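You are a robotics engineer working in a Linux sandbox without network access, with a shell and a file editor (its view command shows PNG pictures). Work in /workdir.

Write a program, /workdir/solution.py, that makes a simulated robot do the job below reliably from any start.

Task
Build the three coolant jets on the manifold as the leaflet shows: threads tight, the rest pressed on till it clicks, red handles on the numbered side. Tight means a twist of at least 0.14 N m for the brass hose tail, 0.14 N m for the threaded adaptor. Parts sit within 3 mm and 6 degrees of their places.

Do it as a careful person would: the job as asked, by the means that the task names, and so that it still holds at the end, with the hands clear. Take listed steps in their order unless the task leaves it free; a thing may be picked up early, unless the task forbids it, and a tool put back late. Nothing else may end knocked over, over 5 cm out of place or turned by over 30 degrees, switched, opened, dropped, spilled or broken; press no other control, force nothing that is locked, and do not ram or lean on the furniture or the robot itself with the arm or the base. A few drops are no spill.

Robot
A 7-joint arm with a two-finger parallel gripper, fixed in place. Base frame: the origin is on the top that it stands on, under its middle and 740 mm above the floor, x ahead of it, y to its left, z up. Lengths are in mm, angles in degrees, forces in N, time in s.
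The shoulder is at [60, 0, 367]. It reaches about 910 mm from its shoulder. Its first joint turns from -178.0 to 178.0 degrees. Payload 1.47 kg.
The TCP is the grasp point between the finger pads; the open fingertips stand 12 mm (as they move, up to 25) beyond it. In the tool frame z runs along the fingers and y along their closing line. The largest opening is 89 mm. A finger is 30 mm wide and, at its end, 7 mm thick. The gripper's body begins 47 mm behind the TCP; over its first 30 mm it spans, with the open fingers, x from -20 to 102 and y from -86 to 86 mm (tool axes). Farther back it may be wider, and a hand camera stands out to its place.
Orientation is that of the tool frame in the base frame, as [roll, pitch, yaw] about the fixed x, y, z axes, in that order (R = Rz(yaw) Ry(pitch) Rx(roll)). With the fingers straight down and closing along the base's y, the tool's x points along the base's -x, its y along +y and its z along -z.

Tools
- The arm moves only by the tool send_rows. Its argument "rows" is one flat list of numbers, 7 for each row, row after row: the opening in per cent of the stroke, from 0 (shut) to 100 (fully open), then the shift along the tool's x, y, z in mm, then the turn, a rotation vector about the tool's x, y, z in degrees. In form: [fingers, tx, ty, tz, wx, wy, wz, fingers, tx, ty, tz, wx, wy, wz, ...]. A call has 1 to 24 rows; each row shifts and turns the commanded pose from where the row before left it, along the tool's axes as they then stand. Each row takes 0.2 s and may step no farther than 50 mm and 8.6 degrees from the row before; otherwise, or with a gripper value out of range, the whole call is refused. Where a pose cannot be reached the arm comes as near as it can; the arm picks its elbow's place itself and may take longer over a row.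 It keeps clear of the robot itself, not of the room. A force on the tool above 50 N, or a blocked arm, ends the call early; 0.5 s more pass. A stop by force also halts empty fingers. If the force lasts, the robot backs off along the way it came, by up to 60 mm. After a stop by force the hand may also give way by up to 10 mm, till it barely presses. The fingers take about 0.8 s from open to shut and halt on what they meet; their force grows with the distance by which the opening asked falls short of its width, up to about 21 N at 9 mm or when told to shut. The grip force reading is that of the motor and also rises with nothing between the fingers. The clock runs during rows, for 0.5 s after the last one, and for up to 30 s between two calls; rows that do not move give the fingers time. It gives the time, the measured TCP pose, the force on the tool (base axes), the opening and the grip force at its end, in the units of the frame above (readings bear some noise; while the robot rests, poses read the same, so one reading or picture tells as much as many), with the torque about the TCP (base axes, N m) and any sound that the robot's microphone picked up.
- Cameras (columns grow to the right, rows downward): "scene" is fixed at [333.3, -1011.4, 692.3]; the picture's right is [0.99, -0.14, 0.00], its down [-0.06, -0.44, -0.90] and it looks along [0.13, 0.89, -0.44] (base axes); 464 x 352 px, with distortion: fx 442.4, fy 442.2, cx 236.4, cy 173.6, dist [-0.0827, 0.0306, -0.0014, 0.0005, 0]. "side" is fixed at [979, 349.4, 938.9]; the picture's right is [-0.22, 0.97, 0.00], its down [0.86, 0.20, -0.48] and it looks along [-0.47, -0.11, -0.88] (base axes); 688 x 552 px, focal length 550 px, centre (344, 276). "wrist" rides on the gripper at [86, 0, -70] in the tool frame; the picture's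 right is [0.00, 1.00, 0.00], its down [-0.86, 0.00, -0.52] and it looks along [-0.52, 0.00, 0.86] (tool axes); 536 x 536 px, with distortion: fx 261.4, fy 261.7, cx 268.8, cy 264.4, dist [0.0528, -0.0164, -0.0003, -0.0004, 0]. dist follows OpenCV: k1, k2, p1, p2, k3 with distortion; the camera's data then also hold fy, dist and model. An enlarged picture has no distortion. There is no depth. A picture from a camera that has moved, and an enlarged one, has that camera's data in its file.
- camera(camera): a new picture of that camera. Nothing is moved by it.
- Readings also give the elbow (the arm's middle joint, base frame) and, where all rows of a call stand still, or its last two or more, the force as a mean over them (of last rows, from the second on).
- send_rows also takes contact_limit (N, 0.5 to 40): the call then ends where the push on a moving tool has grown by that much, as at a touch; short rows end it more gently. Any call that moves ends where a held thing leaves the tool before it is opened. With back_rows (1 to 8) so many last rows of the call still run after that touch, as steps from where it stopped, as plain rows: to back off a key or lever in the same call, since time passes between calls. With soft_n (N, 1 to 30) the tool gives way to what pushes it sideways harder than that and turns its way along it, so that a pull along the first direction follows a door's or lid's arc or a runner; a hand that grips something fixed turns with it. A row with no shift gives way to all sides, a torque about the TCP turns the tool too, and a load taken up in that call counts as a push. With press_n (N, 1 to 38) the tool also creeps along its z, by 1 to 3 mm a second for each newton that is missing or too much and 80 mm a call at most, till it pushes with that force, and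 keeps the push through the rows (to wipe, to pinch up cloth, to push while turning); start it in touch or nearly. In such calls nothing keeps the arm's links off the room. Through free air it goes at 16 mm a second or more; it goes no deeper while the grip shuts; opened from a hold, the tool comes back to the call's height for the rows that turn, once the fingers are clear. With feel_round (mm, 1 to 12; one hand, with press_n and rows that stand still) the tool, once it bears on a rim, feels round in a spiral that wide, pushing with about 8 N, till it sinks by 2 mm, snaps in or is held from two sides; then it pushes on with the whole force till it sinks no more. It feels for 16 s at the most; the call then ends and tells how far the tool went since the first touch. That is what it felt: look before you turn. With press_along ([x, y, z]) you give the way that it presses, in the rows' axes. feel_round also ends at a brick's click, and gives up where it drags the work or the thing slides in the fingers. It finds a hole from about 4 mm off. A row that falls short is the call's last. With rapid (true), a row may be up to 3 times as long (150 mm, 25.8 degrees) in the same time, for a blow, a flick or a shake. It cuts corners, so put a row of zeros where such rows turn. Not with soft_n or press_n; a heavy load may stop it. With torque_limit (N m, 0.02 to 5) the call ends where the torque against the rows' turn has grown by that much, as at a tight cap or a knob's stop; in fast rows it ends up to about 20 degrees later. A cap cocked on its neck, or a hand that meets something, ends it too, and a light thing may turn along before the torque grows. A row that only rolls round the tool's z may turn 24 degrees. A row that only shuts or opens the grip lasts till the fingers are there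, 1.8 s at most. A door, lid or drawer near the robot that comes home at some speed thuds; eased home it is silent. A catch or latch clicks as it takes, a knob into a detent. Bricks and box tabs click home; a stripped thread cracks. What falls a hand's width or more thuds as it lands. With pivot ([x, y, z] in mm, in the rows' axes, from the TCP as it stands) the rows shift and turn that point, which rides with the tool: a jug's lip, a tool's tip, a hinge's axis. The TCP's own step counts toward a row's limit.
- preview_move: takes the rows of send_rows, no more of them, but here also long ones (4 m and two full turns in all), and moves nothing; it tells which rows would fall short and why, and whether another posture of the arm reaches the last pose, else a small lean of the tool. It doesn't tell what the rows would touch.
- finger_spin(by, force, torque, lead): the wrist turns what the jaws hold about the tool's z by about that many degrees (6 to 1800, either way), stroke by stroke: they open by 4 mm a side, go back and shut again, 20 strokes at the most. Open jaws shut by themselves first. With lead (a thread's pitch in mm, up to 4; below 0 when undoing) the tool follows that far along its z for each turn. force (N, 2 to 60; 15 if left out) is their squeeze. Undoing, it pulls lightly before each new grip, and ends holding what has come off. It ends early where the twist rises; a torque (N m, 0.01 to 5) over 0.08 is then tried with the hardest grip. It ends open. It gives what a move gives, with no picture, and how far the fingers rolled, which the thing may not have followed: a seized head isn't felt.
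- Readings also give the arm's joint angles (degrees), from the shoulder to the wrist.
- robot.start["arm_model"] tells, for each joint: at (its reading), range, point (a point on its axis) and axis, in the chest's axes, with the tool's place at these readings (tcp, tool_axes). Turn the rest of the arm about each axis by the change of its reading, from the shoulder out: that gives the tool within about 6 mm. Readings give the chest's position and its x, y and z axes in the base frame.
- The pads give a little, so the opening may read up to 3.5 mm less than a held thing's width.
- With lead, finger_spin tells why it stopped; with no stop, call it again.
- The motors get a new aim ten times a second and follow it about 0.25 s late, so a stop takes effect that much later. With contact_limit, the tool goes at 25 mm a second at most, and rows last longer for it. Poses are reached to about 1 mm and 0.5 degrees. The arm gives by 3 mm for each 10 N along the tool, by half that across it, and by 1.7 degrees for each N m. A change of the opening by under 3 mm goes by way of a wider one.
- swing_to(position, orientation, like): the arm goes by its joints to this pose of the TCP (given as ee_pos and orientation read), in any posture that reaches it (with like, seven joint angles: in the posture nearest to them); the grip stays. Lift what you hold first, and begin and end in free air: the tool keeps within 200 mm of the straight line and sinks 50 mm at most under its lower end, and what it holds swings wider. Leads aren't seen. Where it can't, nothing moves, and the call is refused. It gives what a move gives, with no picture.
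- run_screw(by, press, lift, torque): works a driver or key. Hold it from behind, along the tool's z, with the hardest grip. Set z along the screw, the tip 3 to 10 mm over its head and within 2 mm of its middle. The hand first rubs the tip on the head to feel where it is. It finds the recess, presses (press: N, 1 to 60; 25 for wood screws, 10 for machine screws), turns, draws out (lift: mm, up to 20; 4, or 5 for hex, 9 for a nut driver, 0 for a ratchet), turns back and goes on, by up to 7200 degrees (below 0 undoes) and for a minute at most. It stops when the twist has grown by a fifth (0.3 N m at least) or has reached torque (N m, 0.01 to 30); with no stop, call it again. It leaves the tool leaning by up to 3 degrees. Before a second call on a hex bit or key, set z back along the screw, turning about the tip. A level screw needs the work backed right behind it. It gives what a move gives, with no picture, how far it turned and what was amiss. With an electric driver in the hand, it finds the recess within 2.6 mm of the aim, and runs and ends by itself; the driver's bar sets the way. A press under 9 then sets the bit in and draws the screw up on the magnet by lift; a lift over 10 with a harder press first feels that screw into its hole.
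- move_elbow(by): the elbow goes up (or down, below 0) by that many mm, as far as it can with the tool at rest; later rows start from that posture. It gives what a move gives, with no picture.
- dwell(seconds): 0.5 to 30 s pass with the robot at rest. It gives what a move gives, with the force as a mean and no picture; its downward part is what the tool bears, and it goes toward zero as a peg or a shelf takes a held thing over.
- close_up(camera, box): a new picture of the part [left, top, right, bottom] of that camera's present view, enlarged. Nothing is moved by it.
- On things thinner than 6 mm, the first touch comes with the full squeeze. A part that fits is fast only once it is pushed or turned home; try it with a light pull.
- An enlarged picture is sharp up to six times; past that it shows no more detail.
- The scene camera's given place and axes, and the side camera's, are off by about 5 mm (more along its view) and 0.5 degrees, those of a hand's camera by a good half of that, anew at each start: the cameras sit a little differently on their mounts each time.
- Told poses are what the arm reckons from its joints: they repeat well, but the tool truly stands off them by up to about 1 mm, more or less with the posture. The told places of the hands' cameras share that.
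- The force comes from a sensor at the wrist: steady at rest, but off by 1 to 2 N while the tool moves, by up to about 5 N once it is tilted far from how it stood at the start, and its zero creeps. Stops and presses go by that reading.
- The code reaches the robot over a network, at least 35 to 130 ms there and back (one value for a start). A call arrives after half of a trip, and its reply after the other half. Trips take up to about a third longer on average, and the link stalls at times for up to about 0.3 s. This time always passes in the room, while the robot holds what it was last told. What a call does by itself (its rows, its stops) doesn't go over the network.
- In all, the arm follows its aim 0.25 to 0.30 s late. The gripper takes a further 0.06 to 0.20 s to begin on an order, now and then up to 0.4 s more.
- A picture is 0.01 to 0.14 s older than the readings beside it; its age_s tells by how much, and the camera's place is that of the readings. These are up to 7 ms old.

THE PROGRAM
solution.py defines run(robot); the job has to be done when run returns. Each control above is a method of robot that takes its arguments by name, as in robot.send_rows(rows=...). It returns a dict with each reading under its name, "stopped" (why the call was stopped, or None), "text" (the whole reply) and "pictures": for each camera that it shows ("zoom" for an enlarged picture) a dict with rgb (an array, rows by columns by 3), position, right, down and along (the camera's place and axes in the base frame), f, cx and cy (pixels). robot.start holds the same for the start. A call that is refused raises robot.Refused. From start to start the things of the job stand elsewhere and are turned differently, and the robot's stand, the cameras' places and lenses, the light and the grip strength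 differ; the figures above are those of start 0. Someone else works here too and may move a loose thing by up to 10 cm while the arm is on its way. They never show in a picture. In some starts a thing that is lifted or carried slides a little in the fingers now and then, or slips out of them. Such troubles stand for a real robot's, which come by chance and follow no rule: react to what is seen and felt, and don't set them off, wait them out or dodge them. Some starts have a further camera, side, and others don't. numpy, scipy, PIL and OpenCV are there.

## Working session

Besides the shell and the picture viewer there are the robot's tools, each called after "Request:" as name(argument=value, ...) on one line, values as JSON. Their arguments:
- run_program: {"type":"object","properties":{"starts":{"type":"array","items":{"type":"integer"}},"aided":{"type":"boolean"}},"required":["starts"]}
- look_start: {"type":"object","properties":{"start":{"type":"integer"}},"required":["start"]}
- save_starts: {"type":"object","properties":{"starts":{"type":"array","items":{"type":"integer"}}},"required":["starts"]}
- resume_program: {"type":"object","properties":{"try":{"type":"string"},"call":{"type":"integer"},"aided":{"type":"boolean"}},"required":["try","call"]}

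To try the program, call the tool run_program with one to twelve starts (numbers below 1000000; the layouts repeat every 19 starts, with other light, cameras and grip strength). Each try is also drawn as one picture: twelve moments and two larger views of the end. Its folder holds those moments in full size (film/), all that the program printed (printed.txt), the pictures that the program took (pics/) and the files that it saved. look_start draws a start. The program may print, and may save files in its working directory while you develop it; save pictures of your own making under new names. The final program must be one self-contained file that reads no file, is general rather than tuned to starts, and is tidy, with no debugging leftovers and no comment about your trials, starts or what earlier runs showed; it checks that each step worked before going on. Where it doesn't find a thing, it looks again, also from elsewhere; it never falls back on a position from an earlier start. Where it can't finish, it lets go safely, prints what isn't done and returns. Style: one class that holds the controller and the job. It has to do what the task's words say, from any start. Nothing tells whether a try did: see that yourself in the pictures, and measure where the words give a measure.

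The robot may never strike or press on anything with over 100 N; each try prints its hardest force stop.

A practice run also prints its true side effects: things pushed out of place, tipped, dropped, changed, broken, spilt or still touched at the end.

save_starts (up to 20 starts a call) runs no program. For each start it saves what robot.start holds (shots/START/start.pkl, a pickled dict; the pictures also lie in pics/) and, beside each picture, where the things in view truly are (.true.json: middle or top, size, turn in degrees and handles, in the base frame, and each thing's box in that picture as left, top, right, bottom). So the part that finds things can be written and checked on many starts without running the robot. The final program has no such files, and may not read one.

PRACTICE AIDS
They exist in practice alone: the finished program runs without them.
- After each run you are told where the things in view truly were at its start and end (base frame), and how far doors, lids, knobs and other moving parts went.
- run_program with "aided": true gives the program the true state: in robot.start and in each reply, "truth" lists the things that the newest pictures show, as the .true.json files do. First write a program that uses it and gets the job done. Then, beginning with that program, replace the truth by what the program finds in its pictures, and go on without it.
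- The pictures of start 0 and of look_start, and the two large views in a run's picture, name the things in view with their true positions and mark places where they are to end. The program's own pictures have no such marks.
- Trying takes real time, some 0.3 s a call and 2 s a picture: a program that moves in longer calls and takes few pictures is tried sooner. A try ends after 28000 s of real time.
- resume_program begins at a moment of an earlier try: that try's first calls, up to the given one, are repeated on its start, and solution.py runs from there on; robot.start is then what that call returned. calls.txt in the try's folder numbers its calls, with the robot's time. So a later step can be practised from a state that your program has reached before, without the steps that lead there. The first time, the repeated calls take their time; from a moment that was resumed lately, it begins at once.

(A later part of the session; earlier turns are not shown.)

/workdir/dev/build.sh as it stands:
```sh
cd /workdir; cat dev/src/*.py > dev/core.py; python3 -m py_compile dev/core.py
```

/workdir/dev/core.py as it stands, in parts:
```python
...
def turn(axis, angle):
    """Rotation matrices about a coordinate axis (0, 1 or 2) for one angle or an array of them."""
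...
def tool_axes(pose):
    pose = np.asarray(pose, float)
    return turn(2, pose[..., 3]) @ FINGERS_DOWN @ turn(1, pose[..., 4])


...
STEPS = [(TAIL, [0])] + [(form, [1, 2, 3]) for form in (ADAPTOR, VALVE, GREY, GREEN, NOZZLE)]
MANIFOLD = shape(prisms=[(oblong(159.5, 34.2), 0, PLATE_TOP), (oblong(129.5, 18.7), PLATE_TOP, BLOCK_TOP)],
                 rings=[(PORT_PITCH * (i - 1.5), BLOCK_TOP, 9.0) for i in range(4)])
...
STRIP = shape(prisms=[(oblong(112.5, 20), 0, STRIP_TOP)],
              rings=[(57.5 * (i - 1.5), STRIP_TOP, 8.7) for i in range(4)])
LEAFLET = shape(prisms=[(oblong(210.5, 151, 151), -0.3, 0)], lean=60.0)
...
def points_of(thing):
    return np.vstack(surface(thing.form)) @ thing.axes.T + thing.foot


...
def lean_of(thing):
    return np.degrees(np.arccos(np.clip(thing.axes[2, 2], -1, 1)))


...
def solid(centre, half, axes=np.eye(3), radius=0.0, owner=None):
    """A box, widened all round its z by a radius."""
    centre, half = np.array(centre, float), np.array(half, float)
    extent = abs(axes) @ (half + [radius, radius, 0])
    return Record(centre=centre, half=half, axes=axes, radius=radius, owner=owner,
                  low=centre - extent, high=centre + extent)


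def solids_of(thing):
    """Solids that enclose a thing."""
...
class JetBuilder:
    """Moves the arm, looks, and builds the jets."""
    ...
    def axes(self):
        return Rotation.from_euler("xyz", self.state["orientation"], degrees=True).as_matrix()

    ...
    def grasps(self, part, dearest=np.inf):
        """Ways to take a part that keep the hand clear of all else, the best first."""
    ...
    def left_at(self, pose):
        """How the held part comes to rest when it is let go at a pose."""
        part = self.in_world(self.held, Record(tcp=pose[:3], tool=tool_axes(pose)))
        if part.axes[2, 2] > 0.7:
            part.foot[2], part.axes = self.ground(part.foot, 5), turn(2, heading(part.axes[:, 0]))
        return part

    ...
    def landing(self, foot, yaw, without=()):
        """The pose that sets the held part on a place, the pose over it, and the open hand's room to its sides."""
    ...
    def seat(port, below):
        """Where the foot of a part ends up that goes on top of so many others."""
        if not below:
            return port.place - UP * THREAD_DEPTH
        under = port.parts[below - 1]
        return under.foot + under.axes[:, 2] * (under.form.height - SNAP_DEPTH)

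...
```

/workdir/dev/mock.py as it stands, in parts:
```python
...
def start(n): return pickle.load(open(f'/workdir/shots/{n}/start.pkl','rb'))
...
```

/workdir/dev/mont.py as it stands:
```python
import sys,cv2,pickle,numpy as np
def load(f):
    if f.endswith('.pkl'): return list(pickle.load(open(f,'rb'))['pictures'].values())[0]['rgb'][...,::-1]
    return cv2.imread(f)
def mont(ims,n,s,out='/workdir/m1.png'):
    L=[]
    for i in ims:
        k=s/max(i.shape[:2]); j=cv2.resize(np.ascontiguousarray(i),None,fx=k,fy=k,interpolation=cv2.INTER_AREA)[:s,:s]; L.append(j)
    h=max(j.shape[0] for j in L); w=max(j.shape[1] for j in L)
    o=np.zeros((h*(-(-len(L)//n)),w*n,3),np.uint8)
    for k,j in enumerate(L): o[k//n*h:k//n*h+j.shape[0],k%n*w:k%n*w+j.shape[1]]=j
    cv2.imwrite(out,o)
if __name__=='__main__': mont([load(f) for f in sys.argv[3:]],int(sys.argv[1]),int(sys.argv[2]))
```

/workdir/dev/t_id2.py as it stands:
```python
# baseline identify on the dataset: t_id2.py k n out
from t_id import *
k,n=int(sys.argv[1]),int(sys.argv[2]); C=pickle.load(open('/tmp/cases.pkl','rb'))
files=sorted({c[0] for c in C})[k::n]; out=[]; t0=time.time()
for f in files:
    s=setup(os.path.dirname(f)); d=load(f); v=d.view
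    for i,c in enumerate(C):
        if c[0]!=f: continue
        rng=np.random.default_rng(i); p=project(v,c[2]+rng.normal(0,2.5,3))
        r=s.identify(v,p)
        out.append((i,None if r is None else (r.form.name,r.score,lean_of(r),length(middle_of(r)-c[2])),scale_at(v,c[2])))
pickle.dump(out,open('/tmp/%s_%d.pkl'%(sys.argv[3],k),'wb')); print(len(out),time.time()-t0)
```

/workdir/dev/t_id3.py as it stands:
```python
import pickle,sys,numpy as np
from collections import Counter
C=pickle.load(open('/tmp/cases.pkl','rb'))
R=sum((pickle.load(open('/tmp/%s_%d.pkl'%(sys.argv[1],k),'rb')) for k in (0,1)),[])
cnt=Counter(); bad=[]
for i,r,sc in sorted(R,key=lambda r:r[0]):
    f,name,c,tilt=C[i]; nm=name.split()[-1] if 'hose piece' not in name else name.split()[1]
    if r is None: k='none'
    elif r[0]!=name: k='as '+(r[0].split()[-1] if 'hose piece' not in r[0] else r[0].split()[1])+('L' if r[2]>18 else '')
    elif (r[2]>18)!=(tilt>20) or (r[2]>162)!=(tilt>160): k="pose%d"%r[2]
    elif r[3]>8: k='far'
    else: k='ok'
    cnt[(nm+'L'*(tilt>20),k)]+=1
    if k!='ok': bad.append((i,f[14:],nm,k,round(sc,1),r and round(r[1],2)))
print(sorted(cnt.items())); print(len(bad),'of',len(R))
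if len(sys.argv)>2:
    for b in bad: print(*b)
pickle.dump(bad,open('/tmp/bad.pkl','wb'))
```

```bash
cd /workdir; cp dev/pure_v3.py solution.py; cat runs/050_start431/log.txt | cut -c1-260; python3 - <<'E'
import sys,glob,pickle; sys.path.insert(0,'/workdir/dev')
from mont import mont
mont([pickle.load(open(f,'rb'))['view'].rgb[...,::-1] for f in sorted(glob.glob('/workdir/runs/050_start431/v*.pkl'))],6,250)
E
```

```text
[ 132.8 -336.3  195.7  131.3    0.1]
search v2..1 loose 5 lacking []
[('short green hose piece', array([ 151.4, -339.3,   32. ]), np.float64(180.0)), ('yellow nozzle', array([153.,  45.,   0.]), np.float64(0.0)), ('yellow nozzle', array([334., -89.,   0.]), np.float64(0.0)), ('yellow nozzle', array([236., -21.,   0.]), np.float
== short green hose piece 2 #5 t=894 real=806
 pick v2 #13 [ 150.8 -338.9   32. ] 0.8 err [0.8 1.1 0. ] yaw 0/-107.0 tilt 180.0/180 | pose [210.  50.] gt -130 RELAY gap 25.2 foot [ 7.   0.1 11.7]
 held v3 0.64 moved [ 1.4 -0.6 -1. ] J [-71, 9, -11, 156, -126, 21, -20] err [ 0.5  2.1 -1.4] yaw -15/-36.0 tilt 97.0/97
   #20 send_r [83.8, -338.5, 29.0] [0.4, 0.2, 0.2] 25.2 ['TOUCH']
 put #22 [  84.  -337.1   15.4]
    swing_to [-68. -24. -16. 164. -68.  26. -88.] -> [-67. -21.  -2. 139.  -1.  53.   1.] [35.8, 52.0, 658.9] t 937.7
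 pick v4 #33 [  79.2 -337.4   13.7] 0.81 err [ 0.2 -2.1 -0.3] yaw -10/-47.0 tilt 97.1/98 | pose [ 67.8 -15.1] gt 82.0 RELAY gap 25.9 foot [-18.1  -0.   21.1]
 held v5 0.84 moved [ 0.8 -1.2 -0.9] J [-65, 78, -25, 50, -1, 116, 153] err [-0.5 -0.5  1.8] yaw 153/-77.0 tilt 17.0/18
   #41 send_r [83.9, -450.3, 29.5] [0.3, -0.1, 1.1] 25.9 ['TOUCH']
 put #43 [  76.7 -441.3    0. ]
 pick v6 #52 [  80.5 -444.9    0. ] 0.89 err [ 0.5 -1.9  0. ] yaw 0/-76.0 tilt 0.0/0 | pose [90.  0.] gt 0 direct gap 25.9 foot [-0.1  0.1 26.6]
 held v7 0.86 moved [ 1.1 -1.1 -0.3] J [-91, -10, 26, 152, 8, 38, -72] err [2.1 0.1 0.9] yaw 90/14.0 tilt 0.3/0
   #64 send_r [200.8, -320.2, 157.9] [0.1, 0.6, 3.5] 25.9 ['heard: snap']
  push True 9 peak [1.  3.3] at [0.5 0.6 0.5] left [-0.6  0.8  3.1]
 top v8 #68 (array([-0. ,  1.2,  0.5]), 'err [1.4 0.4 0.5] yaw -0/14.0 tilt 0.3/0')
result True
```

View /workdir/m1.png

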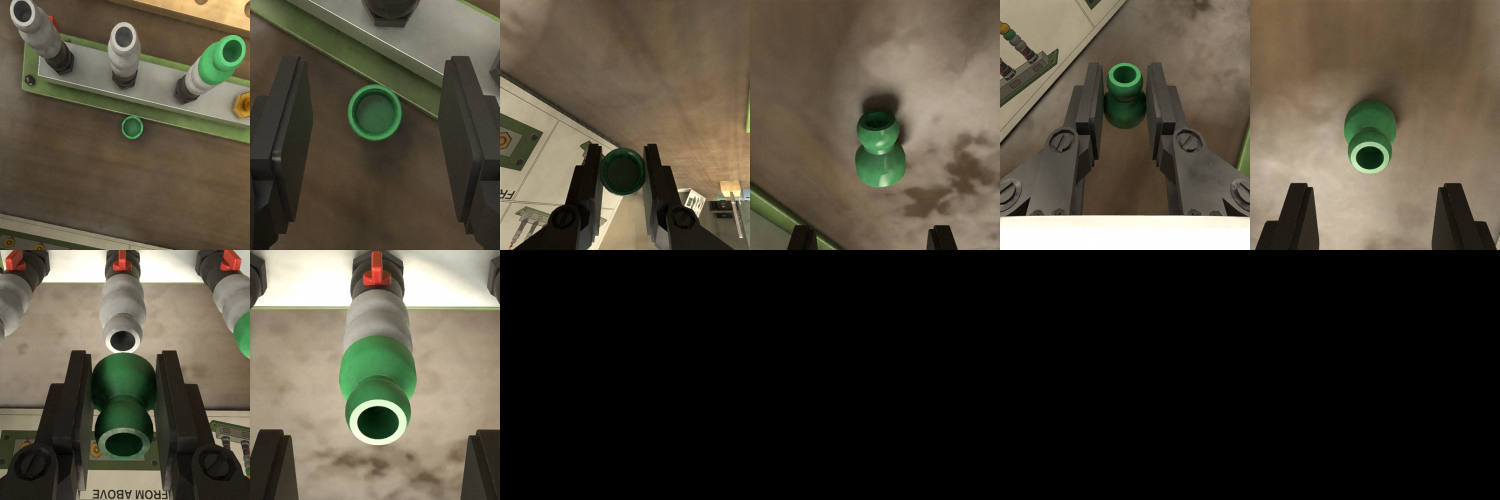

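```bash
cd /workdir/dev; cat > t_up3.py <<'E'
import sys,pickle,time; sys.path.insert(0,'/workdir/dev')
from wrap import *
st=pickle.load(open('/workdir/shots/431/start.pkl','rb')); m,sp,lf,err=pickle.load(open('/workdir/dev/f431.pkl','rb'))
class R: start=st
s=JetBuilder(R()); foot,ax=m
s.manifold=Record(form=MANIFOLD,foot=foot,axes=ax); s.strip=Record(form=STRIP,foot=sp[0],axes=sp[1]); s.leaflet=lf=Record(form=LEAFLET,foot=lf[0],axes=lf[1])
s.fixtures=solids_of(s.manifold)+solids_of(s.strip)+[solid(lf.foot+lf.axes@[0,150,-70],(215,156,72),lf.axes)]
s.ports=[Record(place=foot+ax@[x,0,z],parts=[]) for x,z,_ in MANIFOLD.rings]
for f,i in [(f,i) for f,ks in STEPS for i in ks][:7]:
    port=s.ports[i]; port.parts.append(Record(form=f,foot=s.seat(port,len(port.parts)),axes=ax))
for form,_ in STEPS:
    print(form.name,len(s.grips[form.name]))
    for xy in ((151,-339),(380,-200),(250,-400)):
        p=Record(form=form,foot=np.r_[xy,form.height],axes=turn(2,20)@turn(0,180)); s.loose=[p]; t=time.time()
        g=next(s.grasps(p),None)
        if g is None: print('  ',xy,None,round(time.time()-t,1)); continue
        a=tool_axes(g.pose); s.held=Record(form=form,foot=(p.foot-g.pose[:3])@a,axes=a.T@p.axes,width=g.grip.width,tilt=g.pose[4])
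        pose,_,room=s.landing(np.array([400,-100,0.]),180); left=s.left_at(pose); s.held=None
        print('  ',xy,g.grip.tilt,g.pose[3:],'w',round(g.grip.width,1),'lay tilt %.0f lean %.0f drop %.1f handle %.2f'%(pose[4],lean_of(left),points_of(left)[:,2].min(),left.axes[2,1]),round(time.time()-t,1))
E
cd /tmp; python3 /workdir/dev/t_up3.py; cd /workdir/dev; head -c 600 mock.py | head -3; time python3 mock.py 2>&1 | tail -22 | cut -c1-200
```

```text
brass hose tail 2216
   (151, -339) -130 [230.  50.] w 25.0 lay tilt -33 lean 97 drop 0.0 handle 0.50 0.1
   (380, -200) -130 [50. 50.] w 25.0 lay tilt -33 lean 97 drop 0.4 handle -0.50 0.1
   (250, -400) -130 [350.  50.] w 25.0 lay tilt -33 lean 97 drop 0.4 handle 0.50 0.1
threaded adaptor 1777
   (151, -339) -130 [230.  50.] w 25.0 lay tilt -33 lean 97 drop 0.0 handle 0.50 0.1
   (380, -200) -130 [50. 50.] w 25.0 lay tilt -33 lean 97 drop 0.4 handle -0.50 0.1
   (250, -400) -130 [350.  50.] w 25.0 lay tilt -33 lean 97 drop 0.4 handle 0.50 0.1
coolant valve 2421
   (151, -339) -130 [230.  50.] w 25.5 lay tilt -33 lean 97 drop 0.0 handle 0.50 0.2
   (380, -200) -130 [290.  50.] w 25.5 lay tilt -33 lean 97 drop 0.0 handle 0.99 0.1
   (250, -400) -130 [320.  50.] w 25.5 lay tilt -33 lean 97 drop 0.0 handle 0.86 0.1
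long grey hose piece 2885
   (151, -339) -130 [200.  50.] w 25.5 lay tilt -33 lean 97 drop 2.0 handle -0.00 0.2
   (380, -200) -130 [140.  50.] w 25.5 lay tilt -33 lean 97 drop 2.1 handle -0.86 0.2
   (250, -400) -130 [365.  50.] w 25.5 lay tilt -33 lean 97 drop 2.1 handle 0.26 0.2
short green hose piece 1847
   (151, -339) -130 [215.  50.] w 25.5 lay tilt -33 lean 97 drop 2.7 handle 0.26 0.1
   (380, -200) -130 [140.  50.] w 25.5 lay tilt -33 lean 97 drop 2.7 handle -0.86 0.1
   (250, -400) -130 [365.  50.] w 25.5 lay tilt -33 lean 97 drop 2.7 handle 0.26 0.1
yellow nozzle 911
   (151, -339) -130 [200.  50.] w 25.5 lay tilt -33 lean 97 drop 2.6 handle -0.00 0.1
   (380, -200) -130 [140.  50.] w 25.5 lay tilt -33 lean 97 drop 2.7 handle -0.86 0.1
   (250, -400) -130 [365.  50.] w 25.5 lay tilt -33 lean 97 drop 2.7 handle 0.26 0.1
from t_b import *
import json,core,os
np.set_printoptions(precision=1,suppress=True,linewidth=200)
0 OK 9s ['adaptor r165 gt-24 t-24 0s', 'adaptor r786 gt24 t24 0s', 't valve r196 gt-24 t-24 1s', 'POSTURE', 'e piece r223 gt-12 t-12 1s', 'e piece r147 gt-24 t-24 1s', 'e piece r735 gt12 t12 0s', ' no
1 OK 7s ['adaptor r724 gt12 t12 0s', 'POSTURE', 't valve r202 gt-24 t-24 1s', 'Trying again, as the hand was stopped: IK.', ' nozzle r731 gt12 t12 0s']
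2 OK 4s ['POSTURE', 't valve r192 gt-24 t-24 1s']
3 OK 4s ['t valve r243 gt12 t12 0s', 'POSTURE', ' nozzle r730 gt12 t12 0s', ' nozzle r758 gt12 t12 0s']
4 OK 14s ['se tail r217 gt-12 t-12 0s', 'adaptor r189 gt-12 t-12 0s', 'POSTURE', 'adaptor r175 gt-24 t-24 0s', 't valve r195 gt-24 t-24 7s', 'e piece r205 gt-12 t-12 1s']
5 OK 5s ['se tail r233 gt-12 t-12 0s', 't valve r202 gt-12 t-12 0s', 'POSTURE', 'e piece r733 gt12 t12 0s', 'e piece r815 gt34 t34 1s', ' nozzle r723 gt12 t12 0s']
6 OK 8s ['POSTURE', 'adaptor r211 gt-12 t-12 0s', 't valve r165 gt-24 t-24 1s', 'e piece r213 gt-12 t-12 1s', 'e piece r221 gt-12 t-12 0s', 'e piece r814 gt34 t34 1s', ' nozzle r778 gt24 t24 1s']
7 OK 5s ['se tail r475 gt0 t0 0s', 'POSTURE', 'adaptor r760 gt12 t12 0s', 't valve r194 gt-12 t-12 0s', 'e piece r220 gt-12 t-12 0s', 'e piece r780 gt24 t24 1s', ' nozzle r748 gt12 t12 0s']
8 OK 8s ['se tail r603 gt90 t-7 0s', 'se tail r629 gt70 t-27 0s', 't valve r235 gt12 t12 0s', 'POSTURE', 'e piece r752 gt12 t12 0s', ' nozzle r747 gt12 t12 0s', ' nozzle r796 gt24 t24 1s']
9 OK 4s ['POSTURE', 'e piece r153 gt-24 t-24 1s']
10 OK 6s ['POSTURE', 'adaptor r728 gt12 t12 0s', 't valve r217 gt-12 t-12 0s', 'e piece r227 gt12 t12 0s', 'e piece r741 gt12 t12 0s', ' nozzle r787 gt24 t24 1s', ' nozzle r783 gt24 t24 1s']
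11 OK 9s ['se tail r244 gt-12 t-12 0s', 'adaptor r759 gt12 t12 0s', 'POSTURE', 't valve r142 gt-24 t-24 3s', 'e piece r186 gt-24 t-24 1s', ' nozzle r818 gt34 t34 1s']
12 OK 12s ['POSTURE', 'adaptor r189 gt-24 t-24 0s', 't valve r227 gt12 t12 1s', 't valve r149 gt-24 t-24 2s', 't valve r245 gt12 t12 0s', 'e piece r168 gt-24 t-24 1s', 'e piece r166 gt-24 t-24 2s', 'e
13 OK 8s ['adaptor r226 gt-12 t-12 0s', 'POSTURE', 't valve r771 gt24 t24 1s', 'e piece r223 gt-12 t-12 1s', 'e piece r123 gt-34 t-34 1s', ' nozzle r177 gt-24 t-24 1s', ' nozzle r103 gt-34 t-34 0s']
14 OK 8s ['se tail r243 gt-12 t-12 0s', 't valve r230 gt-12 t-12 0s', 'POSTURE', 't valve r213 gt-12 t-12 3s', 'e piece r735 gt12 t12 0s', ' nozzle r722 gt12 t12 0s']
15 OK 6s ['POSTURE', 'adaptor r484 gt0 t0 0s', 't valve r239 gt12 t12 0s', 'e piece r167 gt-24 t-24 1s', ' nozzle r761 gt24 t24 1s', ' nozzle r813 gt34 t34 1s']
16 OK 6s ['POSTURE', 't valve r222 gt-12 t-12 0s', 'e piece r218 gt-12 t-12 0s', 'e piece r737 gt12 t12 0s', ' nozzle r779 gt24 t24 1s', ' nozzle r759 gt12 t12 1s']
17 OK 12s ['POSTURE', 't valve r174 gt-24 t-24 1s', 't valve r179 gt-24 t-24 3s', 'e piece r212 gt-12 t-12 1s', 'e piece r156 gt-24 t-24 1s', 'e piece r187 gt-24 t-24 1s', 'e piece r762 gt24 t24 1s', 
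18 OK 10s ['adaptor r830 gt34 t34 0s', 't valve r182 gt-24 t-24 2s', 'POSTURE', 't valve r206 gt-12 t-12 0s', 'e piece r141 gt-24 t-24 1s', 'e piece r812 gt34 t34 1s']
real	2m39.920s
user	2m39.830s
sys	0m0.213s
```

```bash
cd /workdir; diff dev/pure_v3.py dev/core.py | grep '^>' ; cd dev; (python3 t_id2.py 0 2 up & python3 t_id2.py 1 2 up; wait); python3 t_id3.py up v
```

```text
> # Shapes: a turned profile of (z, radius), prisms of (corners, z from, z to), rings of (x, z, radius) on top and under
> def shape(profile=(), prisms=(), rings=(), under=(), **facts):
>     return Record(profile=profile, prisms=prisms, rings=rings, under=under, **facts)
>     mouth = 10.2 if profile[0] == socket(0)[0] else bore
>     return shape(profile, prisms, [(0, height, rim), (0, height, bore)], [(0, 0, mouth)], name=name, colour=colour,
>     for ring in form.under if eye[2] < 0 else [ring for ring in form.rings if eye[2] > ring[1]]:
>         rim, along, _ = circle(*ring)
>         points.append(rim)
>         tangents.append(along)
> def lying(thing):
>     return 18 <= lean_of(thing) <= 162
> 
> 
> def fit_standing(view, form, foot, reach, lean=0):
>     """The best fit of a part that stands with its foot near a place."""
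>     fit = seek(view, form, [(foot, turn(2, yaw) @ turn(0, lean)) for yaw in yaws], reach, grain=0.7)[0]
> def fit_upended(view, form, place, reach):
>     """The best fit of a part that stands on its head near a place; it counts less from afar, where ends look alike."""
>     fit = fit_standing(view, form, place + UP * form.height, reach, 180)
>     fit.score *= np.interp(scale_at(view, place), [2, 3.5], [0.75, 1])
>     return fit
> 
> 
>     def laid(at, yaw, lean, roll):
>     poses = [laid(middle + UP * 12, yaw, LYING_LEAN, 30) for yaw in range(0, 360, 15)]
>         poses = [laid(middle_of(rough), heading(rough.axes[:, 2]) + by, lean, roll) for by in (-6, 6)
>     for tilt in (0, 12, -12, 24, -24, 34, -34, 44, -42, 54, 60, *leaning, 90, 106, 125, 150, 160, -90, -106, -130):
>     """The tool poses at which a grip takes a part as it rests."""
>     axis, form = part.axes[:, 2], part.form
>     own, tilts = heading(part.axes[:, 0]), grip.tilt if standing(part) else wrap(grip.tilt + 180)
>         yaws, tilts = heading(axis) + np.array([90, -90] if lying(part) else []), grip.tilt
>     elif lying(part):
>         tilt, anchor = np.clip(upright - np.sign(upright) * LYING_LEAN, LEAST_TILT, MOST_TILT), middle_of(held)
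>         """The part that shows at a pixel, however it rests, if there is one; an expected shape may show faintly."""
>         for fitter, rise, reach in ((fit_standing, 24.0, 19), (fit_lying, 12.0, 22), (fit_upended, 24.0, 19)):
>             if best.score > 0.7 and standing(best):
>         handle = solids_of(part)[1:] if part.form is VALVE and not lying(part) else []
>             gap = grip.width + 17 + 4 * threaded(part.form) + 10 * (part.form is VALVE and lying(part))
864 413.13473987579346
908 440.19163846969604
[(('adaptor', 'as grey'), 1), (('adaptor', 'none'), 2), (('adaptor', 'ok'), 321), (('adaptorL', 'ok'), 1), (('green', 'ok'), 335), (('greenL', 'ok'), 2), (('grey', 'none'), 1), (('grey', 'ok'), 304), (('greyL', 'ok'), 2), (('nozzle', 'ok'), 378), (('tail', 'ok'), 83), (('tailL', 'none'), 1), (('tailL', 'ok'), 35), (('valve', 'none'), 4), (('valve', 'ok'), 301), (('valveL', 'ok'), 1)]
9 of 1772
32 031_start103/v013.pkl grey none 1.2 None
268 031_start108/v007.pkl valve none 1.5 None
841 032_start127/v007.pkl valve none 1.5 None
1176 037_start218/v019.pkl valve none 1.8 None
1273 046_start310/v012.pkl adaptor as grey 1.3 0.76
1423 046_start404/v008.pkl adaptor none 1.4 None
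1424 046_start404/v008.pkl adaptor none 1.2 None
1537 046_start406/v007.pkl valve none 1.2 None
1678 046_start407/v018.pkl tail none 2.3 None
```

```bash
cd /workdir; sh dev/build.sh; cp dev/core.py solution.py; cp dev/core.py dev/pure_v4.py; awk 'length>120' solution.py | wc -l; cat dev/sum.sh
```

```text
0
for d in /workdir/runs/$1_*; do echo "--- $(basename $d) $(tail -1 $d/log.txt | cut -c1-12)"; grep -E "^>>>|pop|push False|crack|thud|preview|STOP|shove|tighten False" $d/log.txt | cut -c1-150 | grep -v "jets are built" | sed 's/>>> Trying again, as//'; done
```

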